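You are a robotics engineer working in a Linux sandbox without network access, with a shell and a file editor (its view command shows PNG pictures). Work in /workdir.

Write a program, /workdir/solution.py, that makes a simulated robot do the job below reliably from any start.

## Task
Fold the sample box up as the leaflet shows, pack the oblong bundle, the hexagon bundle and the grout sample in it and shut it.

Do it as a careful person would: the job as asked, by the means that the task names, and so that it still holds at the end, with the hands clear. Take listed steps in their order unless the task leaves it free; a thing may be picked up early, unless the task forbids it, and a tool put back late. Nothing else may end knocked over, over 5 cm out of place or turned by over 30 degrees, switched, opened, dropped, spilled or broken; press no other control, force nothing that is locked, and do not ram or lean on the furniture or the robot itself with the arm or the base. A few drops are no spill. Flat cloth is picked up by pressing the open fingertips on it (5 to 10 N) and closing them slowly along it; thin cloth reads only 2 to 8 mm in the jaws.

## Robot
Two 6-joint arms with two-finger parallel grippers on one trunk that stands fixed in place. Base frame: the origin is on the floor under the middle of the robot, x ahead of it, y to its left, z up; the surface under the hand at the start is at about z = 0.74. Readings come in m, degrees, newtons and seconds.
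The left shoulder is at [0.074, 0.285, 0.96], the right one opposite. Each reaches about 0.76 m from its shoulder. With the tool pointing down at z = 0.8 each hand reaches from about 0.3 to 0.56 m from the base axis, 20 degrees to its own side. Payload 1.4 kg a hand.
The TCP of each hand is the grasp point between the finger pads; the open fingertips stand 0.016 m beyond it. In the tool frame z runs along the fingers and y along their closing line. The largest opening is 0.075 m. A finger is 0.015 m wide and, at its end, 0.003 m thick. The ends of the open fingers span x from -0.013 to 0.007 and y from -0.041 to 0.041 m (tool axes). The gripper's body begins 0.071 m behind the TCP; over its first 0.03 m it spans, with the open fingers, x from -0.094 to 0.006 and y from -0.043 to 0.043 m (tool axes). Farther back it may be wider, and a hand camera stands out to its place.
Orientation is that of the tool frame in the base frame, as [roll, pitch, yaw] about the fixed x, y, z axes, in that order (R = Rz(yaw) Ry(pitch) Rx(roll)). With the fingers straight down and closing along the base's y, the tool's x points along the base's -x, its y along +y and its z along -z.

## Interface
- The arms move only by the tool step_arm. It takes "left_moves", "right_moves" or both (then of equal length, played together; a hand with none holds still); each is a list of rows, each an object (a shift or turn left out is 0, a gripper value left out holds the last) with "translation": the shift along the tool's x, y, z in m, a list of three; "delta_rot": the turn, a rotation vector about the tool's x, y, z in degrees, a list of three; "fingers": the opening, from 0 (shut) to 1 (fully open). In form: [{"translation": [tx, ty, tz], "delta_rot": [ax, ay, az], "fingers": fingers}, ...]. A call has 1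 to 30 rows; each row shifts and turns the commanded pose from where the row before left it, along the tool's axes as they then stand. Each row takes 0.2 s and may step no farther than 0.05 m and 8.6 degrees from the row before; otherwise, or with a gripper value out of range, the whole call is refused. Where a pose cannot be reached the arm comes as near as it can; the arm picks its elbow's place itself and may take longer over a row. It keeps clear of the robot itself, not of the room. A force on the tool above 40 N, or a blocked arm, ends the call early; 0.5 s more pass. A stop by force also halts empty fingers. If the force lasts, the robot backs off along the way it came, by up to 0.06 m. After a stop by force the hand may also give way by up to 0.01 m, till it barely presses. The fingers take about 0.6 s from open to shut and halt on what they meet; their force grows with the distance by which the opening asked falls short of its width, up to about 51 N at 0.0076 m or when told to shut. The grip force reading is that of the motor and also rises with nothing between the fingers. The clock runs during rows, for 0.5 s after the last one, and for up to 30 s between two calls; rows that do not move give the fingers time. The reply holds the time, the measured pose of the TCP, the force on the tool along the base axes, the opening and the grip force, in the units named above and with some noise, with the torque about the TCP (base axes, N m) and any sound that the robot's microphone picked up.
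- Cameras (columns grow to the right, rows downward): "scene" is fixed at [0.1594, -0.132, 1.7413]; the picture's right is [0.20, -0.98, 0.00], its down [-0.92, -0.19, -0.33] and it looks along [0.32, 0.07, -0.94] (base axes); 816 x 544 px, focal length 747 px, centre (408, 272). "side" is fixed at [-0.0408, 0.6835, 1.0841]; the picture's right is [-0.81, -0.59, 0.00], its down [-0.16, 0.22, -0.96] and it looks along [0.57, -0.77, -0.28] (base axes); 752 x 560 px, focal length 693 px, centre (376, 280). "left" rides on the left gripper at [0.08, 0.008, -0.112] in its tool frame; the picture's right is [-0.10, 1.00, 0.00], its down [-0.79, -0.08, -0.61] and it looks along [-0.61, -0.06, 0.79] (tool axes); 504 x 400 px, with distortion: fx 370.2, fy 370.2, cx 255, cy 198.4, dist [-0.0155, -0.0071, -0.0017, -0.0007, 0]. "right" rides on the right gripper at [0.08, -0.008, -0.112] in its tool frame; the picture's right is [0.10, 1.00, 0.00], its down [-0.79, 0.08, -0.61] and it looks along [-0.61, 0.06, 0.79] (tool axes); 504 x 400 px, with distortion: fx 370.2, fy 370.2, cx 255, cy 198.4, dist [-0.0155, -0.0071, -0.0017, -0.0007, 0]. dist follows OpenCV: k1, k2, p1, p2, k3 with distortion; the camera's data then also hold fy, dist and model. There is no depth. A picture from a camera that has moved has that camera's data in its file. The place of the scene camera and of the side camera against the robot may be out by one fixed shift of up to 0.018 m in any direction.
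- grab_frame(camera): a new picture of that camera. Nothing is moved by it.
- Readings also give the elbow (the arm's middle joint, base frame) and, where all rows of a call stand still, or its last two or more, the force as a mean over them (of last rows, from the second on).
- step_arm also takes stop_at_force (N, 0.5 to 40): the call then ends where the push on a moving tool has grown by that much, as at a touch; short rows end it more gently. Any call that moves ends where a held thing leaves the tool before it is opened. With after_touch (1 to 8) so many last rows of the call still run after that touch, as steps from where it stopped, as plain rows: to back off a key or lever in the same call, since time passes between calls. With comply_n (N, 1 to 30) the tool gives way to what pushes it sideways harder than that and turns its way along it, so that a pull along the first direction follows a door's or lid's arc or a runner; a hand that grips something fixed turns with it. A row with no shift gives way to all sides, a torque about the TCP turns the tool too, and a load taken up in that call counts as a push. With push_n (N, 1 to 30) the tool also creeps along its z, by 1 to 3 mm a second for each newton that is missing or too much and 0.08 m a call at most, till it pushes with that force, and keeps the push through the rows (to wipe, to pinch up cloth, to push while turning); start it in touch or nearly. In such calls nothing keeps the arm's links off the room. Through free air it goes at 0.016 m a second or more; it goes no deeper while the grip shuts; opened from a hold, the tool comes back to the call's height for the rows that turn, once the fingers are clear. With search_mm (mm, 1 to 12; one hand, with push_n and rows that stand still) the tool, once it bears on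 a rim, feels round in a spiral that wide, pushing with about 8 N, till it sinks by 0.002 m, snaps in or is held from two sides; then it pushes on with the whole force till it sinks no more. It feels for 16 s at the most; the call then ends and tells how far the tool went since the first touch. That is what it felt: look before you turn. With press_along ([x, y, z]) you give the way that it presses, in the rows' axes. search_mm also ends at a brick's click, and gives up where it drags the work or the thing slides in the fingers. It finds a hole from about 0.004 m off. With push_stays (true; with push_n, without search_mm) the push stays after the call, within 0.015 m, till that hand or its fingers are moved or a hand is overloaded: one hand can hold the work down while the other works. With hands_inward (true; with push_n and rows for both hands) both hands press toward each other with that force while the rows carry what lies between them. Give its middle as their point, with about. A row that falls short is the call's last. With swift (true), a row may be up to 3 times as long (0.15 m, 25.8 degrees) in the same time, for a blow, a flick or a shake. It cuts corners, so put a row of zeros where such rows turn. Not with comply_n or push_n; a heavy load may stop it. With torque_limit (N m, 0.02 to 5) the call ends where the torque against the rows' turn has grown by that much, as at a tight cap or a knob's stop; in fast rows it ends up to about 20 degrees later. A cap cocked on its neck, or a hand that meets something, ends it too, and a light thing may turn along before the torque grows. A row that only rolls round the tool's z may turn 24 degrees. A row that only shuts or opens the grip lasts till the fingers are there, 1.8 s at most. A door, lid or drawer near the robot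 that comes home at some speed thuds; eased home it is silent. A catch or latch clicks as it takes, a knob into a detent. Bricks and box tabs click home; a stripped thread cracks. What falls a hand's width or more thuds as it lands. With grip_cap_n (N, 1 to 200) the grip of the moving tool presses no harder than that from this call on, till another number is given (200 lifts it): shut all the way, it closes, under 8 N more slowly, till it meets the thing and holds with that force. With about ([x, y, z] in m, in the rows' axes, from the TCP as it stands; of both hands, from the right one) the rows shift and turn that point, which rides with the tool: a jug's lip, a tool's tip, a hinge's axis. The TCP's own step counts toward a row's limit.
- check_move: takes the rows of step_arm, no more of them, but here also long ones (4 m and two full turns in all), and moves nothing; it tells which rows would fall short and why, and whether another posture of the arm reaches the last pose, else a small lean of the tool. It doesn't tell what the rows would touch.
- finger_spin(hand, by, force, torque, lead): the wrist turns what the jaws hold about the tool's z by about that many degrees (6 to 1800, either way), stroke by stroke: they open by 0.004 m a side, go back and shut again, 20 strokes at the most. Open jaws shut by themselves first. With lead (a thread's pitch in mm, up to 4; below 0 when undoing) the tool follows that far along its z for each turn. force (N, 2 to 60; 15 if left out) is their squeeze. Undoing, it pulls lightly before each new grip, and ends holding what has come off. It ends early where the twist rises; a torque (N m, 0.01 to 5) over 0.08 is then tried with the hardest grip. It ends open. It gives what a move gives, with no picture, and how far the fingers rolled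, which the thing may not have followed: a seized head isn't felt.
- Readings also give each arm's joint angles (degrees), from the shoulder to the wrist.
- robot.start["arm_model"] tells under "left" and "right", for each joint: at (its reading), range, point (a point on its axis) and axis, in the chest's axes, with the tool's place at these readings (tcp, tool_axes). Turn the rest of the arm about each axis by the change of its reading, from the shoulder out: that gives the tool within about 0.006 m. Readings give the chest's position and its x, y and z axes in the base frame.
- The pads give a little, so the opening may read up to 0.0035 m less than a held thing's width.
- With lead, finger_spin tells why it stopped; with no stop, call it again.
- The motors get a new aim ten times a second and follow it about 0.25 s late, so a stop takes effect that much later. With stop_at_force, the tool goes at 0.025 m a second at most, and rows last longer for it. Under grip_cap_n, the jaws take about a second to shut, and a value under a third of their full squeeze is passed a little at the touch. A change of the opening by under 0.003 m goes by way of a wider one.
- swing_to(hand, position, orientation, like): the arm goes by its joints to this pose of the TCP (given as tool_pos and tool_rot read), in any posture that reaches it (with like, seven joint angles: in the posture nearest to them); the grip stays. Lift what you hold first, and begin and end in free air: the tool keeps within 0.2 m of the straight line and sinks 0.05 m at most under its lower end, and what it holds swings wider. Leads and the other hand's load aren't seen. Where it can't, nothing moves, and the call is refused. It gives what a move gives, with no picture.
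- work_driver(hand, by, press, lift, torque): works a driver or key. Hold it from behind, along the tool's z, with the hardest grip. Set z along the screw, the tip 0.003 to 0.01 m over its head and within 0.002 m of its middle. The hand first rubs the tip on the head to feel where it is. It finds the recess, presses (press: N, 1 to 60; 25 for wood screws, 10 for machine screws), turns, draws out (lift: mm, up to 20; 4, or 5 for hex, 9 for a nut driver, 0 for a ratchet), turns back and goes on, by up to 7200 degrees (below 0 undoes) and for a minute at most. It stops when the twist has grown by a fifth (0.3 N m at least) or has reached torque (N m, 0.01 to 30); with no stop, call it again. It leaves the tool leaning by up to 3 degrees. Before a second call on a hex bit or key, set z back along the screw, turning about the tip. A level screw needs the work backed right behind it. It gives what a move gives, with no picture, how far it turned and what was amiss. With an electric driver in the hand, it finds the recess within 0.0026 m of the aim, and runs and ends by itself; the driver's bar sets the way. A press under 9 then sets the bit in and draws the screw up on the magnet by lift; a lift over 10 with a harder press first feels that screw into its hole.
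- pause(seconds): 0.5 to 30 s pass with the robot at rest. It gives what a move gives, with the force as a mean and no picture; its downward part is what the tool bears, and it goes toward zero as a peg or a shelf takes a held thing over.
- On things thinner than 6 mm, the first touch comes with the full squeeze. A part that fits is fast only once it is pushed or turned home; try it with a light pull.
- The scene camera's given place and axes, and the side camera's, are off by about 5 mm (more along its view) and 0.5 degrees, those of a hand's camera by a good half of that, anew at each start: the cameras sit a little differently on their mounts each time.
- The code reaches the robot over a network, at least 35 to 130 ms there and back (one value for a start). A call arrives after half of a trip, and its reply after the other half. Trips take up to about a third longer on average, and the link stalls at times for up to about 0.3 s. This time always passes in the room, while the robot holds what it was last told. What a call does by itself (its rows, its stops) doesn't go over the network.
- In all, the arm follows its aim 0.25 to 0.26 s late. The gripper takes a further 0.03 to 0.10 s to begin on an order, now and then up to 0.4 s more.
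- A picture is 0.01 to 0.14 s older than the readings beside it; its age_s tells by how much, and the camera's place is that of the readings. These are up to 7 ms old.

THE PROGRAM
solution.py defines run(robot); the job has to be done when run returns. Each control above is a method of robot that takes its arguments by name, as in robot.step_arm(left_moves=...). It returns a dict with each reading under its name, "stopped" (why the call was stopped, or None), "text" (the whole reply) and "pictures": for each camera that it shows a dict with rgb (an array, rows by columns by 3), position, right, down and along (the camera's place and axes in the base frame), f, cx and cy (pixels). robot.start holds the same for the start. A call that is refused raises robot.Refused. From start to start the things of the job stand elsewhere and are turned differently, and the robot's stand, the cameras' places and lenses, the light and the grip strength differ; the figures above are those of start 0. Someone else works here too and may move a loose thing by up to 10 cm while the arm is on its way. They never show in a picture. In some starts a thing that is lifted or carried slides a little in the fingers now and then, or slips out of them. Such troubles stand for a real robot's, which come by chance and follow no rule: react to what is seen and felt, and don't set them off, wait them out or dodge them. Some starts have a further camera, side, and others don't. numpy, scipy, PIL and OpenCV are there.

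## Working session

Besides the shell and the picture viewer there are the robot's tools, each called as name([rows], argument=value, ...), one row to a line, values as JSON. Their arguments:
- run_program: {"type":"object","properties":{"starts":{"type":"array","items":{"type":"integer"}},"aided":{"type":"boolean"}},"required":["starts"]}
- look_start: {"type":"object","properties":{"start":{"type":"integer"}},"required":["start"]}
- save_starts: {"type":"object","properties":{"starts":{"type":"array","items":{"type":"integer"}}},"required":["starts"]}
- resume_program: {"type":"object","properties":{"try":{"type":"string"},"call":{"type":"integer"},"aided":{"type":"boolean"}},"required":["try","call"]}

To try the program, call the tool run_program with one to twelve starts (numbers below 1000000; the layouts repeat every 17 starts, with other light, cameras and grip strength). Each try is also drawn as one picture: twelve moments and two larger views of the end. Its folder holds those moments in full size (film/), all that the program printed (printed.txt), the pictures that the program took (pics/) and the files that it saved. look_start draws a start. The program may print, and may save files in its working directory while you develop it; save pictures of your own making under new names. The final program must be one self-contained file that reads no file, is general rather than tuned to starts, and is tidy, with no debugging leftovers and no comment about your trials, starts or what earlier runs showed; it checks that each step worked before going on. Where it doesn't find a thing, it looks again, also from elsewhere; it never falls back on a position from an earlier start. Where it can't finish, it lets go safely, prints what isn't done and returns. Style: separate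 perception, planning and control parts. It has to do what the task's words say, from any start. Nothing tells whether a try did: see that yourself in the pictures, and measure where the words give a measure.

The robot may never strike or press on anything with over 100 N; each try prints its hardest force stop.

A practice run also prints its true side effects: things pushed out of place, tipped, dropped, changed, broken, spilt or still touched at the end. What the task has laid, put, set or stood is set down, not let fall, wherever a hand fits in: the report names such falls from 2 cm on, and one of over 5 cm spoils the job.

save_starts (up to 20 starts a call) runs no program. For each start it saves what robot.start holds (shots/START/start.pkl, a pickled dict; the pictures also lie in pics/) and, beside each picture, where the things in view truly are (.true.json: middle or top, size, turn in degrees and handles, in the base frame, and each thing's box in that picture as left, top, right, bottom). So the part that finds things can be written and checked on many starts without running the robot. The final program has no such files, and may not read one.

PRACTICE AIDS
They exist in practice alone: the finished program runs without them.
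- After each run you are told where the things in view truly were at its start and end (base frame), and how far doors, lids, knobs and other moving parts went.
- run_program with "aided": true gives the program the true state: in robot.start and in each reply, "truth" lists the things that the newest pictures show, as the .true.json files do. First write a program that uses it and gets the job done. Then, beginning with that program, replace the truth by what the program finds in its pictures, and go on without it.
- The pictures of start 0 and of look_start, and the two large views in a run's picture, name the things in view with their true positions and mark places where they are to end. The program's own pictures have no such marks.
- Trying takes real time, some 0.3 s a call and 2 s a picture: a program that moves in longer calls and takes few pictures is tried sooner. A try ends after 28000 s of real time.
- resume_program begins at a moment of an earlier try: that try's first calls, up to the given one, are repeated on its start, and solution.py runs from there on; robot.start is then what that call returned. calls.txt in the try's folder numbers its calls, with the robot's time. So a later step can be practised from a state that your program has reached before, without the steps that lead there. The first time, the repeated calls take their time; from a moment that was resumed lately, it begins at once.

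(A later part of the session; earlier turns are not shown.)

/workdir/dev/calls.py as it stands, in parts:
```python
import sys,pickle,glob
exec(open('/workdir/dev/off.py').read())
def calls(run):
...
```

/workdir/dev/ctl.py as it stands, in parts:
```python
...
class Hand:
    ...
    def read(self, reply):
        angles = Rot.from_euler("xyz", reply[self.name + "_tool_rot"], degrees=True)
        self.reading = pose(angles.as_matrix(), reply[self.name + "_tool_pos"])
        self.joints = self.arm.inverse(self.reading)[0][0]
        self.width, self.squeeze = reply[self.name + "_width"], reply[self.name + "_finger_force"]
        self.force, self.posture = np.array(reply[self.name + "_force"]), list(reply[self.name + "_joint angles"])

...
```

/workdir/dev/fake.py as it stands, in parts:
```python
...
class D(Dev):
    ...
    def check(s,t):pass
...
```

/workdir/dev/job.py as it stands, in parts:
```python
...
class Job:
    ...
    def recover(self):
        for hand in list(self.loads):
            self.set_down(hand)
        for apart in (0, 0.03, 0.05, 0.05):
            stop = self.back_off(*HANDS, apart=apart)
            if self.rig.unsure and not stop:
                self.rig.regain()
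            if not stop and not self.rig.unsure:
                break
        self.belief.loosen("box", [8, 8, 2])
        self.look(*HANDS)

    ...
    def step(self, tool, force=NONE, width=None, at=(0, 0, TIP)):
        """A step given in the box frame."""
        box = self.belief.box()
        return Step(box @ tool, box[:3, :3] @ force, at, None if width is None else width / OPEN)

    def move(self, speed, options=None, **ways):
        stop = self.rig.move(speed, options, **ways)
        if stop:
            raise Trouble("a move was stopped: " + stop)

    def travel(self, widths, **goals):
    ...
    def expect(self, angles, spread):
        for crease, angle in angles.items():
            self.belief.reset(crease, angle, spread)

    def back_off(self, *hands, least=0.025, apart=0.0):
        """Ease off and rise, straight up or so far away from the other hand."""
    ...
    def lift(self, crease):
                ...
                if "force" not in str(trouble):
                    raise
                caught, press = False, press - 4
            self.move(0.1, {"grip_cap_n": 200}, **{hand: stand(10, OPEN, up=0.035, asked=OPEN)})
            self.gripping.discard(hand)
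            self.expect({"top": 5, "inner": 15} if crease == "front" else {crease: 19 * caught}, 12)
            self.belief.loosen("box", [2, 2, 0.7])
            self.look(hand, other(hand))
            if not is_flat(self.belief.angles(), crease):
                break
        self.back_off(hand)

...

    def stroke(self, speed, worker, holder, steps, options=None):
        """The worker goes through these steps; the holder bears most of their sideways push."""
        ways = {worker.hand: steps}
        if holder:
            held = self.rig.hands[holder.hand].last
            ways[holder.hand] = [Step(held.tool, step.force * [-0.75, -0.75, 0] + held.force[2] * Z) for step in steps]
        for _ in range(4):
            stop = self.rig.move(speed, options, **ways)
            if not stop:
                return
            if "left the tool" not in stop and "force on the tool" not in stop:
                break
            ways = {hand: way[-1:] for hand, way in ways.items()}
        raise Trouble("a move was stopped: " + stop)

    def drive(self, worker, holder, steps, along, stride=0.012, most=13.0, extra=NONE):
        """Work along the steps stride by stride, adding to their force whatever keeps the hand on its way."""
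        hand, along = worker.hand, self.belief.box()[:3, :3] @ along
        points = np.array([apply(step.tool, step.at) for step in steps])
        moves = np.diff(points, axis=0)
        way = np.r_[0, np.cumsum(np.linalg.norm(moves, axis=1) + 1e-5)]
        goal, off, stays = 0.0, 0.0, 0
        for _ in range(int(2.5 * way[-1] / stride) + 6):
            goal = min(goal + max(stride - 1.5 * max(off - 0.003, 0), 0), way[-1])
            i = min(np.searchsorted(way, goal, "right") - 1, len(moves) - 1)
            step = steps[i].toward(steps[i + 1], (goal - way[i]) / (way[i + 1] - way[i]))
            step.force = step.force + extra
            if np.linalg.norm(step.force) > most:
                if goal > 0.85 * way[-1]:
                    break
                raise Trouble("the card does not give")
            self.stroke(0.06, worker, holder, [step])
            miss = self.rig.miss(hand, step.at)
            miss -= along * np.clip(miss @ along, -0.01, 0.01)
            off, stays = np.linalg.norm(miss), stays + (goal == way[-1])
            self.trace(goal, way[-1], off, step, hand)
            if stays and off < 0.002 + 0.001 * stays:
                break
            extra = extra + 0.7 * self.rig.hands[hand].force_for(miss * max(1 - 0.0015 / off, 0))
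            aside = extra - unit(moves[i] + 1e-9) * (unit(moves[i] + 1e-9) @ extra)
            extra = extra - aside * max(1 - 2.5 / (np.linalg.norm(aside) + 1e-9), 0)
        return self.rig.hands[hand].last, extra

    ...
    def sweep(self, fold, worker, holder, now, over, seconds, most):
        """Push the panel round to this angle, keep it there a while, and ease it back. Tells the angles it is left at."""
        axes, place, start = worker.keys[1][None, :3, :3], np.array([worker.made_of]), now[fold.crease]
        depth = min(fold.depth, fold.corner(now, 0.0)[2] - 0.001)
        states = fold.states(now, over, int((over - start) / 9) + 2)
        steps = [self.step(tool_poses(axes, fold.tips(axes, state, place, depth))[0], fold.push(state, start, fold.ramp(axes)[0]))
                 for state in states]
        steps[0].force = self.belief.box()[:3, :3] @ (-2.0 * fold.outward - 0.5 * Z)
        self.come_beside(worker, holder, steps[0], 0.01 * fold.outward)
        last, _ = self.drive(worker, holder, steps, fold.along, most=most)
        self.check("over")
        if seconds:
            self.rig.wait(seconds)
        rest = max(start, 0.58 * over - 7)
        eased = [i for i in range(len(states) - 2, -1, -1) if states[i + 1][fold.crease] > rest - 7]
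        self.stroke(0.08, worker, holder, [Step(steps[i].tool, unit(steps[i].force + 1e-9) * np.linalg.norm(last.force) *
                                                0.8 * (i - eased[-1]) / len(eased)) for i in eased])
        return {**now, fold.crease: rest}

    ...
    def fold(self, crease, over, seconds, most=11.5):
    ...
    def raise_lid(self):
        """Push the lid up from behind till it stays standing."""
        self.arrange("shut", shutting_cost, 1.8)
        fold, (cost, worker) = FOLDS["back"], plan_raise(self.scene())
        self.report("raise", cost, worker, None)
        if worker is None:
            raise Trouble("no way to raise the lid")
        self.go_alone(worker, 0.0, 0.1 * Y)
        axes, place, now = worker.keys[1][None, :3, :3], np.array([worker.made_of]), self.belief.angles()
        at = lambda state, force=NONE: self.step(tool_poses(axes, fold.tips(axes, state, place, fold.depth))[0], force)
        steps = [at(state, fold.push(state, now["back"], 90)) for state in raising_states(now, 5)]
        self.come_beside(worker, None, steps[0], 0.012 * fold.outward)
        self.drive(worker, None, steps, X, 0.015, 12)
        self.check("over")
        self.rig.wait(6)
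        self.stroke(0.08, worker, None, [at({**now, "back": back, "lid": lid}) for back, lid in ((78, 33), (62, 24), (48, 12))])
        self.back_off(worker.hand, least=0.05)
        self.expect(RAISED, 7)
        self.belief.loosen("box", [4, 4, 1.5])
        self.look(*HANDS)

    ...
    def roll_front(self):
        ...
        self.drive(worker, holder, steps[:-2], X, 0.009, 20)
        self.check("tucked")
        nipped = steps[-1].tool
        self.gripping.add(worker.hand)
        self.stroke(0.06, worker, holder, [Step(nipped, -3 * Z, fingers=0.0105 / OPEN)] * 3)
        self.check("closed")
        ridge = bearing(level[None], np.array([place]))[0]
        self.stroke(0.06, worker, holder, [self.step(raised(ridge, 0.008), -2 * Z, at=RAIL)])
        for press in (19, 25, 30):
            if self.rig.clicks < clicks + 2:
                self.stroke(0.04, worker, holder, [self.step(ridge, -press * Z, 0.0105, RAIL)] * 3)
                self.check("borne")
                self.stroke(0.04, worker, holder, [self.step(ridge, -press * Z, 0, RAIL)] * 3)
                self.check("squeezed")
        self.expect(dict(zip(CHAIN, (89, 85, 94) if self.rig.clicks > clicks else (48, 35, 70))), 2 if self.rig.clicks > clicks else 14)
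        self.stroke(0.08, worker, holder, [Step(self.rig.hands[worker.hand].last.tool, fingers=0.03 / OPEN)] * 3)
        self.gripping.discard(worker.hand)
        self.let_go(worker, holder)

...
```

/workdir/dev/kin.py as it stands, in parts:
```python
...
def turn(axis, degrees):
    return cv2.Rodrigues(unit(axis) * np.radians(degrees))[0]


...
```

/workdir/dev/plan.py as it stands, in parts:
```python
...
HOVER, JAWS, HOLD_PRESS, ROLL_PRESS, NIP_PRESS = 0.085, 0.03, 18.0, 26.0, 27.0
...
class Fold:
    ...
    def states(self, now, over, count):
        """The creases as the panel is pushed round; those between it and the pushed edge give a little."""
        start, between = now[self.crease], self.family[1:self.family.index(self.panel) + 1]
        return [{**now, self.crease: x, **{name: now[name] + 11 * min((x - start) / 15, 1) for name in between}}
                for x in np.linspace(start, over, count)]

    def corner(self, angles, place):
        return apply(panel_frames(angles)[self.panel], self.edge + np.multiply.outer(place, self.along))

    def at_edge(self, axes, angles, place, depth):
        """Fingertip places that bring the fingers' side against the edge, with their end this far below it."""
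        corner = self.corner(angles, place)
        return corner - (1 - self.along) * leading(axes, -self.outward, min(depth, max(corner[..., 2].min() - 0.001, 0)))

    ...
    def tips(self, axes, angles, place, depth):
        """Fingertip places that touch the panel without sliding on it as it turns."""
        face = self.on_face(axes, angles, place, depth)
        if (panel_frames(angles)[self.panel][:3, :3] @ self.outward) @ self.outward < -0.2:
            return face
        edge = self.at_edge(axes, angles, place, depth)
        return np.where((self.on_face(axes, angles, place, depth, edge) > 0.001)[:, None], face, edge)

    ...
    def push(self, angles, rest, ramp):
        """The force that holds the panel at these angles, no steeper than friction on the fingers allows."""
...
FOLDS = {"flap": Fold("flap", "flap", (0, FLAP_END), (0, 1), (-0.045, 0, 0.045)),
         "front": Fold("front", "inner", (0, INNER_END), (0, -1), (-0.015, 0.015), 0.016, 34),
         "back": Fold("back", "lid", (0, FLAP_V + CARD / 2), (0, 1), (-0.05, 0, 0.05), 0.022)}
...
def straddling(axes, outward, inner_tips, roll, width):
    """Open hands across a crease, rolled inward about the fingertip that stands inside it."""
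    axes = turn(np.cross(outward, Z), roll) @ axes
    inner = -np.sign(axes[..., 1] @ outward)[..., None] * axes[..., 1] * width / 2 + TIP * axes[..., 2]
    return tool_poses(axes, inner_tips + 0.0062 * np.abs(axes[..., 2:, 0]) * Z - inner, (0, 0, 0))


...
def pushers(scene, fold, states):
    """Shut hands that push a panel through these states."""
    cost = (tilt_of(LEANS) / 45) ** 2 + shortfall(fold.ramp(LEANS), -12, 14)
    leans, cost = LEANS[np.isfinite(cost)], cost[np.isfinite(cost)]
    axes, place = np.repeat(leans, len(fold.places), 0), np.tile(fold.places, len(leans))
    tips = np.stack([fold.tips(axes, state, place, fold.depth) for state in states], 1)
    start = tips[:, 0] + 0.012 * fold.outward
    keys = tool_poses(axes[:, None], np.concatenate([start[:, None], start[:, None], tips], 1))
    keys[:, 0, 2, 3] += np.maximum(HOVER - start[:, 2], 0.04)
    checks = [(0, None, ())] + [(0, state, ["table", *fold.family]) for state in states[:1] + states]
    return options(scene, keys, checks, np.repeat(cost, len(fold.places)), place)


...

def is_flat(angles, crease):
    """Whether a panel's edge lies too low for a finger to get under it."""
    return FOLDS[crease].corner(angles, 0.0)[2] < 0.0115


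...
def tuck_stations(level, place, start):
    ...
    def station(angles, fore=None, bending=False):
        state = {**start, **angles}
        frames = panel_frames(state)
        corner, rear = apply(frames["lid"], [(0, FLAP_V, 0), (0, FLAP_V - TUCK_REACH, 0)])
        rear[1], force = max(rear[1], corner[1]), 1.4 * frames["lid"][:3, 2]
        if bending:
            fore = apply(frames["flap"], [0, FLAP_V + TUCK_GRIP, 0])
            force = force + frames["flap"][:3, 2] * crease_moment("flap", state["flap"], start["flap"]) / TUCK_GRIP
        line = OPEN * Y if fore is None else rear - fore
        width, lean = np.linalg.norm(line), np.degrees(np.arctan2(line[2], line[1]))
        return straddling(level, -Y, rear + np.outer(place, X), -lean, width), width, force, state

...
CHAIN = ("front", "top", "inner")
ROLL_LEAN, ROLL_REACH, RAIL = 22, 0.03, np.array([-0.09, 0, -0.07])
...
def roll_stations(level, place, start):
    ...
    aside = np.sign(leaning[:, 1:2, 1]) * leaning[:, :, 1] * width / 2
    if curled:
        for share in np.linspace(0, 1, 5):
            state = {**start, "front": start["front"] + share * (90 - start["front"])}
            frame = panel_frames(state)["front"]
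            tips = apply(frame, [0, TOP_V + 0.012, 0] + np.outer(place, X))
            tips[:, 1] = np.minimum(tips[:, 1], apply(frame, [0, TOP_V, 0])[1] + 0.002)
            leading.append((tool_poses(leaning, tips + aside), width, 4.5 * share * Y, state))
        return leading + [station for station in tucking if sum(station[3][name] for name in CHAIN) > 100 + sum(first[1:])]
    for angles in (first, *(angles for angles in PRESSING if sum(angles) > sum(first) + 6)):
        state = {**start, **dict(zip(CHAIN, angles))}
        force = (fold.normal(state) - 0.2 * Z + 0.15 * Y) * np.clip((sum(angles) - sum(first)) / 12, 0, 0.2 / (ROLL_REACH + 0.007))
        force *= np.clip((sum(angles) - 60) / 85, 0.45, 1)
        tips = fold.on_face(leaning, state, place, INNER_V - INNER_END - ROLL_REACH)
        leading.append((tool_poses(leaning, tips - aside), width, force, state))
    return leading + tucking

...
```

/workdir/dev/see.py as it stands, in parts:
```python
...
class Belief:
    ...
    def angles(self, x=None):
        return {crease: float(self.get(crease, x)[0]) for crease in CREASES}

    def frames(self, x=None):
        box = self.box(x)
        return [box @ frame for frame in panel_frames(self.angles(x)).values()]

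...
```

```bash
cd /workdir; cat > /tmp/ed.py <<'E'
def sub(f,a,b):
    f='/workdir/dev/'+f+'.py';s=open(f).read();assert s.count(a)==1,(f,a,s.count(a));open(f,'w').write(s.replace(a,b))
def between(f,a,b,new):
    f='/workdir/dev/'+f+'.py';s=open(f).read();assert s.count(a)==1,(f,a,s.count(a));i=s.index(a);j=s.index(b,i+1);open(f,'w').write(s[:i]+new+s[j:])
E
python3 - <<'E'
exec(open('/tmp/ed.py').read())
sub('plan','''    def at_edge(self, axes, angles, place, depth):''','''    def berth(self, angles):
        """How far outside the edge the fingers come down, and from how high: the lid's flap may hang over it."""
        edge = self.corner(angles, 0.0)
        end = FOLDS["flap"].corner(angles, 0.0) if self.panel == "lid" else edge
        return 0.011 + 1.3 * max((end - edge) @ self.outward + 0.006 * (self.panel == "lid"), 0), max(end[2] + 0.025, HOVER)

    def at_edge(self, axes, angles, place, depth):''')
sub('plan','''    start = tips[:, 0] + 0.012 * fold.outward
''','''    outside, above = fold.berth(states[0])
    start = tips[:, 0] + outside * fold.outward
''')
sub('plan','np.maximum(HOVER - start[:, 2], 0.04)','np.maximum(above - start[:, 2], 0.04)')
sub('job','steps[0], 0.01 * fold.outward)','steps[0], fold.berth(now)[0] * fold.outward)')
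sub('job','steps[0], 0.012 * fold.outward)','steps[0], fold.berth(now)[0] * fold.outward)')
sub('plan','''def is_flat(angles, crease):
    """Whether a panel's edge lies too low for a finger to get under it."""
    return FOLDS[crease].corner(angles, 0.0)[2] < 0.0115''','''def is_flat(angles, crease, least=0.0115):
    """Whether a panel's edge lies too low for a finger to get under it."""
    return FOLDS[crease].corner(angles, 0.0)[2] < least''')
sub('job','''            if not is_flat(self.belief.angles(), crease):
                break
        self.back_off(hand)''','''            if not is_flat(self.belief.angles(), crease, 0.019 if crease == "front" else 0.013):
                break
        self.back_off(hand)''')
between('job','''        for press in (19, 25, 30):''','''        self.expect(dict(zip(CHAIN''','''        for press in (19, 24, 24, 27, 24, 27):
            for load, width in ((press, 0.0105), (press, 0), (4, 0)):
                if self.rig.clicks < clicks + 2 and (load > 4 or self.rig.hands[worker.hand].width > 0.009):
                    self.stroke(0.04, worker, holder, [self.step(ridge, -load * Z, width, RAIL)] * 3, lax=True)
                    self.check("borne" if width else "squeezed")
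''')
sub('job','''    def stroke(self, speed, worker, holder, steps, options=None):
        """The worker goes through these steps; the holder bears most of their sideways push."""''','''    def stroke(self, speed, worker, holder, steps, lax=False):
        """The worker goes through these steps, or with lax as far as it can; the holder bears most of their sideways push."""''')
sub('job','''            stop = self.rig.move(speed, options, **ways)
            if not stop:
                return
            if "left the tool"''','''            stop = self.rig.move(speed, **ways)
            if not stop or lax and "left the tool" not in stop:
                return
            if "left the tool"''')
sub('job','''        for apart in (0, 0.03, 0.05, 0.05):
''','''        for hand in list(self.gripping):
            self.back_off(hand)
        for apart in (0, 0.03, 0.05, 0.05):
''')
sub('job','goal + max(stride - 1.5 * max(off - 0.003, 0), 0), way[-1])','goal + max(stride - 1.5 * max(off - 0.003, 0), 0.2 * stride), way[-1])')
sub('plan','force + frames["flap"][:3, 2] * crease_moment','force + 0.6 * frames["flap"][:3, 2] * crease_moment')
sub('plan','''        return leading + [station for station in tucking if''','''        over = straddling(upright, fold.outward, tips + 0.05 * turn(X, 38) @ Y, -38, 0.05)
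        return leading + [(over, 0.05, 4.5 * Y, state)] + [station for station in tucking if''')
E
cat dev/see.py
```

```text
# ----------------------------------------------------------------------------- perception

TABLE = 0.74


class View:
    """One picture with its camera's data. 'tint' is log(red/blue): high on card, low on the table."""

    def __init__(self, name, picture, joints=None, cast=0.0):
        self.name, self.joints, self.rgb = name, joints, picture["rgb"]
        axes = np.array([picture[k] for k in ("right", "down", "along")], float).T
        self.given = pose(Rot.from_matrix(axes).as_matrix(), picture["position"])
        self.f, self.centre = picture["f"], np.array([picture["cx"], picture["cy"]]) - 0.5
        self.focal = np.array([self.f, picture.get("fy", self.f)])
        self.dist = np.array(picture.get("dist", np.zeros(5)), float)
        self.size = np.array(self.rgb.shape[1::-1])
        smooth = cv2.GaussianBlur(self.rgb.astype(np.float32), (0, 0), 0.7)
        self.warmth = smooth[..., 0] - smooth[..., 2]
        self.tint = np.log(smooth[..., 0] + 12) - np.log(smooth[..., 2] + 12) - cast
        self.light = np.log(smooth.mean(2) + 12)
        self.green = np.log(smooth[..., 1] + 12) - np.log(smooth[..., 0] + 12) / 2 - np.log(smooth[..., 2] + 12) / 2

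    def cast(self):
        """The camera's colour cast: how far card and table together lie off their usual tints."""
        lit = self.tint[self.light > 4.3]
        usual = [np.median(part) - tint for part, tint in ((lit[lit > 0.24], 0.4), (lit[lit < -0.22], -0.41))
                 if len(part) > 3000]
        return float(np.mean(usual)) if usual else 0.0

    def project(self, camera, points):
        local = (np.asarray(points, float) - camera[:3, 3]) @ camera[:3, :3]
        xy = np.clip(local[..., :2] / np.maximum(local[..., 2:], 1e-3), -1.5, 1.5)
        x, y = xy[..., 0], xy[..., 1]
        k1, k2, p1, p2, k3 = self.dist
        r = x * x + y * y
        gain = 1 + r * (k1 + r * (k2 + r * k3))
        bent = np.stack([x * gain + 2 * p1 * x * y + p2 * (r + 2 * x * x),
                         y * gain + p1 * (r + 2 * y * y) + 2 * p2 * x * y], -1)
        return bent * self.focal + self.centre, local[..., 2]

    def rays(self, camera, pixels):
        K = np.array([[self.focal[0], 0, self.centre[0]], [0, self.focal[1], self.centre[1]], [0, 0, 1]])
        xy = cv2.undistortPoints(np.asarray(pixels, float).reshape(-1, 1, 2), K, self.dist).reshape(-1, 2)
        return np.column_stack([xy, np.ones(len(xy))]) @ camera[:3, :3].T

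    def holds(self, pixels, border=3):
        return ((pixels > border) & (pixels < self.size - 1 - border)).all(-1)

    @staticmethod
    def sample(image, pixels, outside=np.nan):
        pixels = np.asarray(pixels, np.float32)
        return cv2.remap(image, pixels[..., 0], pixels[..., 1], cv2.INTER_LINEAR,
                         borderMode=cv2.BORDER_CONSTANT, borderValue=outside)


class Edges:
    """Points along all the edges of the blank's panels."""

    def __init__(self, spacing=0.004):
        self.names = list(PANELS)
        rings = [(i, PANELS[n][3]) for i, n in enumerate(self.names)] + [(0, s[::-1]) for s in SLOTS]
        rows = []
        for panel, ring in rings:
            for a, b in zip(ring, np.roll(ring, -1, 0)):
                count = int(np.linalg.norm(b - a) / spacing)
                t = unit(b - a + 1e-12)
                rows += [(panel, *(a + (b - a) * (i + 0.5) / count), t[1], -t[0]) for i in range(count)]
        rows = np.array(rows)
        self.panel, self.point, self.out = rows[:, 0].astype(int), rows[:, 1:3], rows[:, 3:5]
        self.hulls = []
        for name in self.names:
            hull = cv2.convexHull(np.float32(PANELS[name][3]))[:, 0].astype(float)
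            normal = unit(np.roll(hull, -1, 0) - hull)[:, ::-1] * [1, -1]
            self.hulls.append((normal, (normal * hull).sum(1)))
        beyond = self.point + 0.0007 * self.out
        self.neighbour = np.full(len(rows), -1)
        for i in range(len(self.names)):
            self.neighbour[self.inside(i, beyond) & (self.panel != i)] = i
        self.carried_by = {}
        for crease in CREASES:
            family = {crease}
            for name, (parent, *_) in PANELS.items():
                if parent in family:
                    family.add(name)
            self.carried_by[crease] = np.array([n in family for n in self.names])

    def inside(self, panel, points, margin=0.0):
        normal, offset = self.hulls[panel]
        return (points @ normal.T - offset < margin).all(-1)

    def first_hits(self, frames, eye, targets, skip=None):
        """For rays from the eye through the targets: the first panel met (or -1) and at what share of the way."""
        share, which = np.full(len(targets), np.inf), np.full(len(targets), -1)
        for i, frame in enumerate(frames):
            back = inv(frame)
            e, d = apply(back, eye), (targets - eye) @ back[:3, :3].T
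            for z in (0.0, CARD):
                s = (z - e[2]) / np.where(np.abs(d[:, 2]) < 1e-9, 1e-9, d[:, 2])
                at = e[:2] + s[:, None] * d[:, :2]
                hit = (s > 0) & (s < share) & self.inside(i, at)
                if skip is not None:
                    hit &= skip != i
                share[hit], which[hit] = s[hit], i
        return which, share


EDGES = Edges()


class Belief:
    """Gaussian estimate (mm, degrees) of the box's place, its creases and the errors of arms and cameras."""

    PLAY = np.array([0.4, 0.3, 0.5, 0.7, 0.9, 0.7])

    def __init__(self, arms, mounts):
        self.arms, self.mounts = arms, mounts
        spreads = {"box": [300, 300, 90]}
        spreads.update({crease: [0.2] for crease in CREASES})
        spreads.update({camera: [12, 12, 12, 0.6, 0.6, 0.6] for camera in ("scene", "side")})
        for hand in HANDS:
            spreads.update({hand + " offset": [1.5, 2, 2, 3.5, 3.5, 4], hand + " play": self.PLAY,
                            hand + " mount": [1.7, 1.7, 1.7, 0.3, 0.3, 0.3]})
        self.part, count = {}, 0
        for name, spread in spreads.items():
            self.part[name] = slice(count, count + len(spread))
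            count += len(spread)
        self.mean = np.zeros(count)
        self.cov = np.diag(np.concatenate(list(spreads.values())) ** 2.0)
        for hand in HANDS:
            along = np.r_[3.6 * mounts[hand][:3, 2], 0, 0, 0]
            self.cov[self.part[hand + " mount"], self.part[hand + " mount"]] += np.outer(along, along)

    def get(self, name, x=None):
        return (self.mean if x is None else x)[self.part[name]]

    def spread(self, name):
        return np.sqrt(np.diag(self.cov)[self.part[name]])

    def reset(self, name, value, spread):
        s = self.part[name]
        self.mean[s], self.cov[s, :], self.cov[:, s] = value, 0, 0
        self.cov[s, s] = np.diag(np.broadcast_to(spread, s.stop - s.start) ** 2.0)

    def loosen(self, name, spread):
        s = self.part[name]
        self.cov[s, s] += np.diag(np.broadcast_to(spread, s.stop - s.start) ** 2.0)

    def arm_moved(self, hand, kept):
        s = self.part[hand + " play"]
        self.mean[s] *= kept
        self.cov[s, :] *= kept
        self.cov[:, s] *= kept
        self.loosen(hand + " play", self.PLAY * np.sqrt(1 - kept ** 2))

    def box(self, x=None):
        px, py, yaw = self.get("box", x)
        return pose(turn(Z, yaw), [px / 1000, py / 1000, TABLE])

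    def angle(self, crease):
        return float(self.get(crease)[0])

    def angles(self, x=None):
        return {crease: float(self.get(crease, x)[0]) for crease in CREASES}

    def frames(self, x=None):
        box = self.box(x)
        return [box @ frame for frame in panel_frames(self.angles(x)).values()]

    def joint_error(self, hand, x=None):
        return self.get(hand + " offset", x) + self.get(hand + " play", x)

    def camera(self, view, x=None):
        if view.name not in HANDS:
            fix = self.get(view.name, x)
            return pose(cv2.Rodrigues(np.radians(fix[3:]))[0] @ view.given[:3, :3], view.given[:3, 3] + fix[:3] / 1000)
        return self.arms[view.name].forward(view.joints + self.joint_error(view.name, x)) @ self.mount(view.name, x)

    def mount(self, hand, x=None):
        fix, given = self.get(hand + " mount", x), self.mounts[hand]
        return pose(cv2.Rodrigues(np.radians(fix[3:]))[0] @ given[:3, :3], given[:3, 3] + fix[:3] / 1000)

    def slopes(self, view, x, points, pulls, panels):
        """How each residual changes with the estimate, given how it changes ('pulls') as its point moves."""
        J = np.zeros((len(points), len(x)))
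        moment = np.cross(points, pulls)

        def spin(origin, axes):
            return np.radians(moment @ axes.T + pulls @ np.cross(origin, axes).T)

        if panels is not None:
            J[:, self.part["box"]] = np.column_stack([pulls[:, :2] / 1000, spin(self.box(x)[:3, 3], Z[None])])
            frames = dict(zip(PANELS, self.frames(x)))
            for crease in CREASES:
                _, point, axis, _ = PANELS[crease]
                turning = spin(apply(frames[crease], [*point, CARD / 2]), (frames[crease][:3, :3] @ axis)[None])
                J[:, self.part[crease]] = turning * EDGES.carried_by[crease][panels, None]
        eye = self.camera(view, x)[:3, 3]
        if view.name in HANDS:
            arm, joints = self.arms[view.name], view.joints + self.joint_error(view.name, x)
            J[:, self.part[view.name + " offset"]] = J[:, self.part[view.name + " play"]] = -spin(*arm.axes(joints))
            axes = arm.forward(joints)[:3, :3].T
            J[:, self.part[view.name + " mount"]] = -np.column_stack([pulls @ axes.T / 1000, spin(eye, axes)])
        else:
            J[:, self.part[view.name]] = -np.column_stack([pulls / 1000, spin(eye, np.eye(3))])
        return J

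    def solve(self, x, J, residual, weight):
        """One Gauss-Newton step from x against the prior; gives the new estimate and its covariance."""
        prior = np.linalg.inv(self.cov)
        cov = np.linalg.inv(prior + (J.T * weight) @ J)
        return x - cov @ (prior @ (x - self.mean) + J.T @ (weight * residual)), (cov + cov.T) / 2

    def surprise(self, x):
        return float((x - self.mean) @ np.linalg.solve(self.cov, x - self.mean))


class Outline:
    """The edges of the box that a view should show, for one estimate."""

    def __init__(self, belief, view, x, hidden=None):
        camera, frames = belief.camera(view, x), np.array(belief.frames(x))
        eye, F = camera[:3, 3], frames[EDGES.panel]
        local = np.einsum("nji,nj->ni", F[:, :3, :3], eye - F[:, :3, 3])
        cut_seen = ((local[:, :2] - EDGES.point) * EDGES.out).sum(1) > 0
        height = np.where(cut_seen == (local[:, 2] > CARD / 2), 0.0, CARD)
        carry = lambda v: np.einsum("nij,nj->ni", F[:, :3, :3], v)
        points = carry(at_height(EDGES.point, height)) + F[:, :3, 3]
        along = carry(at_height(EDGES.out[:, ::-1] * [-1, 1], 0))
        across = unit(np.cross(along, points - eye))
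        middle = carry(at_height(EDGES.point - 0.002 * EDGES.out, CARD / 2)) + F[:, :3, 3]
        across *= np.sign(((points - middle) * across).sum(1))[:, None]
        pixels, depth = view.project(camera, points)
        step = view.project(camera, points + 0.001 * along)[0] - pixels
        keep = view.holds(pixels, -30) & (depth > 0.03) & (np.linalg.norm(step, axis=1) > 0.3 * view.f * 0.001 / depth)
        if hidden is not None:
            keep[keep] &= ~hidden(eye, points[keep])
        index = np.flatnonzero(keep)
        share = EDGES.first_hits(frames, eye, points[index] + 0.0003 * across[index], EDGES.panel[index])[1]
        index = index[share > 1 - 0.002 / depth[index]]
        self.index, self.points, self.pixels, self.panel = index, points[index], pixels[index], EDGES.panel[index]
        self.scale = view.f * 0.001 / depth[index]
        normal = unit(step[index][:, ::-1] * [1, -1])
        moved = view.project(camera, self.points + 0.001 * across[index])[0] - self.pixels
        self.normal = normal * np.sign((moved * normal).sum(1))[:, None]
        self.pulls = across[index] * np.abs((moved * normal).sum(1))[:, None] * 1000
        reach = np.maximum(0.0025, 0.003 / self.scale)[:, None]
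        self.behind, share = EDGES.first_hits(frames, eye, self.points + reach * across[index], self.panel)
        self.gap = (share - 1) * depth[index]
        self.rim = self.behind < 0
        self.density = np.linalg.norm(step[index], axis=1) * 4


def find_rims(view, outline, reach):
    """Along each edge point's normal, the offset (px) to the nearest step from card to table."""
    span = int(np.ceil(reach.max())) + 3
    s = np.arange(-span, span + 0.01, 0.5)
    line = outline.pixels[:, None] + outline.normal[:, None] * s[None, :, None]
    warmth, tint = view.sample(view.warmth, line), view.sample(view.tint, line)
    drop = np.where((tint[:, :-12] > 0.15) & (tint[:, 12:] < -0.12), warmth[:, 5:-7] - warmth[:, 7:-5], 0)
    return best_peaks(np.nan_to_num(drop), s[6:-6], reach, 4)


def best_peaks(strength, s, reach, least):
    peak = np.zeros(strength.shape, bool)
    peak[:, 1:-1] = (strength[:, 1:-1] >= strength[:, :-2]) & (strength[:, 1:-1] > strength[:, 2:])
    score = strength * (peak & (strength > least) & (np.abs(s) <= reach[:, None])) * np.exp(-(s / reach[:, None]) ** 2)
    i, k = np.arange(len(score)), np.clip(score.argmax(1), 1, len(s) - 2)
    a, b, c = strength[i, k - 1], strength[i, k], strength[i, k + 1]
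    offset = s[k] + np.clip((a - c) / np.minimum(a - 2 * b + c, -1e-6), -1, 1) * (s[1] - s[0]) / 2
    return offset, score[i, k] > 0


def refine(belief, view, x, reaches, hidden):
    """Pull the box's edges onto the picture's, searching ever nearer; gives estimate, covariance and support."""
    cov, support = belief.cov, 0.0
    for reach in reaches:
        outline = Outline(belief, view, x, hidden)
        if len(outline.index) < 5:
            break
        J = belief.slopes(view, x, outline.points, outline.pulls, outline.panel)
        offset, found = find_rims(view, outline, np.full(len(J), float(reach)))
        found &= outline.rim
        noise = 1.2 + 0.5 * outline.scale + 0.25 * reach
        base = found * np.minimum(1, outline.density / 5) / noise ** 2
        left = offset
        for width in (0.6 * reach, 0.3 * reach, 0.2 * reach):
            new, cov = belief.solve(x, J, -offset, base / (1 + (left / max(width, 0.7)) ** 2))
            left = offset - J @ (new - x)
        x, support = new, float((found * np.minimum(1, outline.density / 5) * (np.abs(left) < 1.0)).sum())
    return x, cov, support


def rough_guesses(belief, view, hidden, count=3, trials=1500):
    """Estimates drawn from the belief under which the box's outline best parts card from table."""
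    outline = Outline(belief, view, belief.mean, hidden)
    rim = np.flatnonzero(outline.rim)
    if len(rim) < 10:
        return []
    rim = rim[::max(1, len(rim) // 150)]
    points, camera = outline.points[rim], belief.camera(view)
    depth = (points - camera[:3, 3]) @ camera[:3, 2]
    flow = []
    for k in (0, 1):
        slope = (outline.pixels[rim, k] - view.centre[k]) / view.f
        pulls = view.f * (camera[:3, k] - slope[:, None] * camera[:3, 2]) / depth[:, None]
        flow.append(belief.slopes(view, belief.mean, points, pulls, outline.panel[rim]))
    flow = np.stack(flow, -1)
    root = np.linalg.cholesky(belief.cov)
    doubt = np.sqrt((np.einsum("nxk,xy->nyk", flow, root) ** 2).sum((1, 2))).mean()
    if doubt < 3:
        return []
    kind = (view.tint > 0.2).astype(np.float32) - (view.tint < -0.15)
    random, guesses = np.random.default_rng(0), np.zeros((1, len(root)))
    for shrink in (1.0, 0.4, 0.15):
        gap = max(2.0, 0.3 * doubt * shrink)
        blurred = cv2.GaussianBlur(kind, (0, 0), gap / 2)
        draws = guesses[random.integers(len(guesses), size=trials)] + shrink * random.normal(size=(trials, len(root)))
        pixels = outline.pixels[rim] + np.einsum("nxk,tx->tnk", flow, draws @ root.T)
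        inner, outer = (view.sample(blurred, pixels + s * gap * outline.normal[rim], 0) for s in (-1, 1))
        guesses = draws[np.argsort(-np.minimum(inner, -outer).clip(0).sum(1))[:12]]
    return list(belief.mean + guesses[:count] @ root.T)


def fit_box(belief, view, hidden=None, least=25):
    """Update the belief from one view. Tells whether enough of the box's edges were matched."""
    starts = [belief.mean] + rough_guesses(belief, view, hidden)
    fits = [refine(belief, view, x, (14, 9, 6, 4, 3), hidden) for x in starts]
    x, cov, support = max(fits, key=lambda fit: fit[2] - 0.5 * belief.surprise(fit[0]))
    if support - 0.5 * belief.surprise(x) < least:
        return False
    belief.mean, belief.cov = x, cov
    return True


def fit_fingers(belief, view, width):
    """Find where a hand's camera truly sits from the outline of its open fingers."""
    hand, part = view.name, belief.part[view.name + " mount"]
    share = (np.arange(24)[:, None, None] + 0.5) / 24
    points = (FINGER[:-1] + share * np.diff(FINGER, axis=0))[:, [0, 1, 3, 4]].reshape(-1, 3) + [0, width / 2, 0]
    along = np.tile(unit(np.diff(FINGER, axis=0))[[0, 1, 3, 4]], (24, 1))
    points, along = (np.vstack([v, v * [1, -1, 1]]) for v in (points, along))
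    mirror = np.repeat([-1, 1], len(points) // 2)[:, None]
    brightness = np.exp(1.5 * view.light)

    def match(x):
        for reach in (10, 5, 2.5, 2.5):
            mount = belief.mount(hand, x)
            pixels = view.project(mount, points)[0]
            normal = mirror * unit(view.project(mount, points + 0.001 * along)[0] - pixels)[:, ::-1] * [1, -1]
            s = np.arange(-reach - 2, reach + 2.01, 0.5)
            line = view.sample(brightness, pixels[:, None] + normal[:, None] * s[:, None], 0)
            rise = (line[:, 2:] - line[:, :-2]) / (line.max(1, keepdims=True) + 200)
            offset, found = best_peaks(rise, s[1:-1], np.full(len(line), reach), 0.08)
            J = np.zeros((len(points), len(x)))
            for k in range(part.start, part.stop):
                nudged = belief.mount(hand, x + 0.01 * (np.arange(len(x)) == k))
                J[:, k] = ((view.project(nudged, points)[0] - pixels) * normal).sum(1) / 0.01
            left = offset
            for _ in range(3):
                new, cov = belief.solve(x, J, -offset, found / (1 + (3 * left / reach) ** 2))
                left = offset - J @ (new - x)
            x = new
        return np.mean(found & (np.abs(left) < 0.7)), x, cov

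    starts = np.tile(belief.mean, (9, 1))
    starts[:, part.start:part.start + 2] += [(a, b) for a in (0, -4, 4) for b in (0, -4, 4)]
    support, x, cov = max(map(match, starts), key=lambda fit: fit[0])
    if support > 0.6:
        belief.mean, belief.cov = x, cov
    return support
```

```bash
cd /workdir; cat dev/place.py; grep -n "^def \|^class \|    def " dev/kin.py; cat dev/util.py
```

```text
# ----------------------------------------------------------------------------- perception: patterns on level planes

LEAFLET = (0.193, 0.42, 0.265)


def rectangle(x0, x1, y0, y1):
    return np.array([(x0, y0), (x1, y0), (x1, y1), (x0, y1)], float)


def oblong(length, width):
    return rectangle(-length / 2, length / 2, -width / 2, width / 2)


def disc(radius, corners=24):
    return radius * np.array([turn(Z, 360 * k / corners)[:2, 0] for k in range(corners)])


def level_grid(low, high, cell, height=TABLE):
    """Points on a level plane; rows follow y, columns x."""
    return np.stack(np.broadcast_arrays(*np.meshgrid(*(np.arange(a, b, cell) for a, b in zip(low, high))), height), -1)


GRID = level_grid((0, -0.7), (1.0, 0.8), 0.005)


def top_view(belief, view, grid, *images):
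    """The images laid onto a grid; what the camera doesn't see is not a number."""
    pixels, depth = view.project(belief.camera(view), grid)
    return [np.where(depth > 0.02, view.sample(image, pixels), np.nan) for image in images]


def best_fit(layers, grid, yaws, allowed=True):
    """Lay patterns of weighted outlines over their maps, at every place and turn; gives the best score and its pose."""
    cell, best = grid[0, 1, 0] - grid[0, 0, 0], (-np.inf, None)
    half = int(max(np.linalg.norm(ring, axis=1).max() for _, rings in layers for ring, _ in rings) / cell) + 2
    padded = [np.pad(np.float32(kind), half) for kind, _ in layers]
    for yaw in yaws:
        score, most = 0, 0
        for kind, (_, rings) in zip(padded, layers):
            pattern = np.zeros((2 * half + 1,) * 2, np.float32)
            for ring, weight in rings:
                cv2.fillPoly(pattern, [np.int32(16 * (ring @ turn(Z, yaw)[:2, :2].T / cell + half))], weight, shift=4)
            score, most = score + cv2.matchTemplate(kind, pattern, cv2.TM_CCORR), most + np.abs(pattern).sum()
        score = np.where(allowed, score / most, -1)
        at = np.unravel_index(score.argmax(), score.shape)
        best = max(best, (score[at], pose(turn(Z, yaw), grid[at])), key=lambda fit: fit[0])
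    return best


def find_blank(belief, view):
    """Search the whole table for the flat blank; gives the share of it that was seen, and its pose."""
    tint, = top_view(belief, view, GRID, view.tint)
    rings = [ring for *_, ring in PANELS.values()]
    around = [(cv2.convexHull(np.float32(ring[:, None] + disc(0.022, 8)).reshape(-1, 2))[:, 0], -1) for ring in rings]
    return best_fit([(1.0 * (tint > 0.25) - (tint < -0.15), around + [(ring, 1) for ring in rings])], GRID, range(-180, 180, 3))


def find_site(belief, views):
    """The outline of the table and the pose of the leaflet (x from its front foot to the back), or None."""
    blue, pale = np.zeros((2, *GRID.shape[:2]), bool)
    for view in views:
        tint, light = top_view(belief, view, GRID, view.tint, view.light)
        blue |= (tint < -0.27) & (light > 4.0)
        pale |= (tint > -0.16) & (light > 4.3)
    local = apply(inv(belief.box()), GRID.reshape(-1, 3))[:, :2]
    blank = np.any([EDGES.inside(i, local, 0.008) for i in range(len(PANELS))], 0).reshape(blue.shape)
    blue = cv2.morphologyEx(np.uint8(blue), cv2.MORPH_OPEN, np.ones((3, 3))) > 0
    labels = cv2.connectedComponents(cv2.dilate(np.uint8(blue | blank), np.ones((5, 5))))[1]
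    blue &= labels == labels[blank][0]
    table = cv2.convexHull(np.float32(GRID[blue][:, :2]))[:, 0].astype(float)
    half = LEAFLET[1] / 2
    rings = [(rectangle(-0.03, 0.06, -half - 0.05, half + 0.05), 1), (rectangle(0, 0.06, -half, half), -1)]
    near = np.linalg.norm(GRID - belief.box()[:3, 3], axis=2) < 0.42
    score, leaflet = best_fit([(np.where(blue | blank, 1, -1.0 * pale), rings)], GRID, range(-80, 81, 2), near)
    return table, (leaflet if score > 0.5 else None)


def find_corner(table):
    """The pose of the corner in which the table stands: one wall lies beyond its x, the other before its y."""
    rim = np.concatenate([np.linspace(a, b, int(np.linalg.norm(b - a) / 0.01) + 1, endpoint=False)
                          for a, b in zip(table, np.roll(table, -1, 0))])

    def fit(yaw):
        x, y = (rim @ turn(Z, yaw)[:2, :2]).T
        support = np.exp(-(np.min([x.max() - x, y - y.min(), x - x.min()], 0) / 0.012) ** 2).sum()
        return support, pose(turn(Z, yaw), turn(Z, yaw) @ [x.max(), y.min(), TABLE])

    return max(map(fit, range(-30, 56)), key=lambda found: found[0])[1]


# What each thing's top shows: for each colour, outlines where it is (+) and where it is not (-).
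TOPS = {"oblong bundle": {"green": [(oblong(0.114, 0.063), -0.5), (oblong(0.102, 0.051), 1), (oblong(0.023, 0.063), 0)],
                          "white": [(oblong(0.04, 0.048), -1), (oblong(0.022, 0.051), 1)]},
        "hexagon bundle": {"white": [(oblong(0.055, 0.075), -0.4), (oblong(0.046, 0.051), -1), (oblong(0.029, 0.051), 1)],
                           "slate": [(disc(0.028, 6), 1), (oblong(0.032, 0.06), 0)]},
        "grout sample": {"cobalt": [(disc(0.031), -0.5), (disc(0.0245), 1), (oblong(0.035, 0.017), 0)],
                         "white": [(disc(0.0245), -0.5), (oblong(0.034, 0.016), 1)]}}


def colour_maps(belief, view, grid):
    """For each colour: 1 where the grid shows it, -1 where it shows another, 0 where it is dark or unseen."""
    tint, light, green = top_view(belief, view, grid, view.tint, view.light, view.green)
    slate = (view.tint < -0.25) & (view.tint > -0.6) & (view.light > 4.0)
    bright = (np.median(view.light[slate]) if slate.sum() > 500 else 4.7) + 0.2
    letters = np.ones((int(0.004 / (grid[0, 1, 0] - grid[0, 0, 0])) // 2 * 2 + 1,) * 2)
    white = cv2.morphologyEx(np.uint8((light > bright) & (np.abs(tint) < 0.22) & (green < 0.12)), cv2.MORPH_CLOSE, letters) > 0
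    masks = {"white": white, "green": green > 0.22, "cobalt": tint < -0.62,
             "slate": (tint < -0.17) & (tint > -0.62) & (green < 0.15) & ~white}
    return {colour: np.where(mask, 1, -1.0 * (light > 3.9)) for colour, mask in masks.items()}


def find_thing(belief, view, name, around, reach, base=TABLE):
    """How well a thing's top is seen within reach of a place, and the pose of its middle."""
    height, found, yaws = ITEMS[name][2], around, np.arange(0, 180, 10)
    for cell, span in ((0.002, reach), (0.0007, 0.006)):
        grid = level_grid(found[:2] - span - 0.065, found[:2] + span + 0.065, cell, base + height)
        maps = colour_maps(belief, view, grid)
        score, frame = best_fit([(maps[colour], rings) for colour, rings in TOPS[name].items()], grid, yaws,
                                np.abs(grid - found)[..., :2].max(2) < span)
        found, yaws = frame[:3, 3], rotvec(frame[:3, :3])[2] + np.arange(-8, 9, 2)
    return score, shifted(frame, -height / 2 * Z)
13:def unit(v):
18:def turn(axis, degrees):
22:def pose(R=np.eye(3), p=(0, 0, 0)):
28:def inv(T):
32:def apply(T, points):
36:def about(point, axis, degrees):
41:def shifted(T, by):
47:def rotvec(R):
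51:def aim(along, x_hint):
58:def blend(A, B, s):
63:def wrap(degrees):
67:class Arm:
70:    def __init__(self, model, chest):
88:    def _wrist_angles(self, R, normal, neck_axis):
94:    def forward(self, q):
100:    def inverse(self, poses):
133:    def axes(self, q):
142:    def strained(self, tools, force):
import json,pickle,numpy as np,cv2
from PIL import Image
def start(s): return pickle.load(open(f'/workdir/shots/{s}/start.pkl','rb'))
def truth(s):
    T={}
    for c in ['scene','left','right','side']:
        try:
            for t in json.load(open(f'/workdir/shots/{s}/pics/000_{c}.true.json'))['things']: T[t['name']]=t
        except Exception as e: pass
    return T
def proj(p,P):
    P=np.asarray(P,float)-np.array(p['position'])
    x=P@np.array(p['right']);y=P@np.array(p['down']);z=P@np.array(p['along'])
    x=x/z;y=y/z
    if 'dist' in p:
        k1,k2,p1,p2,k3=p['dist'];r=x*x+y*y;g=1+k1*r+k2*r*r+k3*r**3
        x,y=x*g+2*p1*x*y+p2*(r+2*x*x),y*g+p1*(r+2*y*y)+2*p2*x*y
    return np.stack([p['f']*x+p['cx'],p.get('fy',p['f'])*y+p['cy']],-1)
def ortho(p,c,yaw,ext,res=0.0005,z=0.743):
    u=np.arange(ext[0],ext[1],res);v=np.arange(ext[3],ext[2],-res)
    U,V=np.meshgrid(u,v);a=np.radians(yaw)
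    P=np.stack([c[0]+U*np.cos(a)-V*np.sin(a),c[1]+U*np.sin(a)+V*np.cos(a),np.full(U.shape,z)],-1)
    q=proj(p,P).astype(np.float32)
    return cv2.remap(p['rgb'],q[...,0],q[...,1],cv2.INTER_CUBIC)
```

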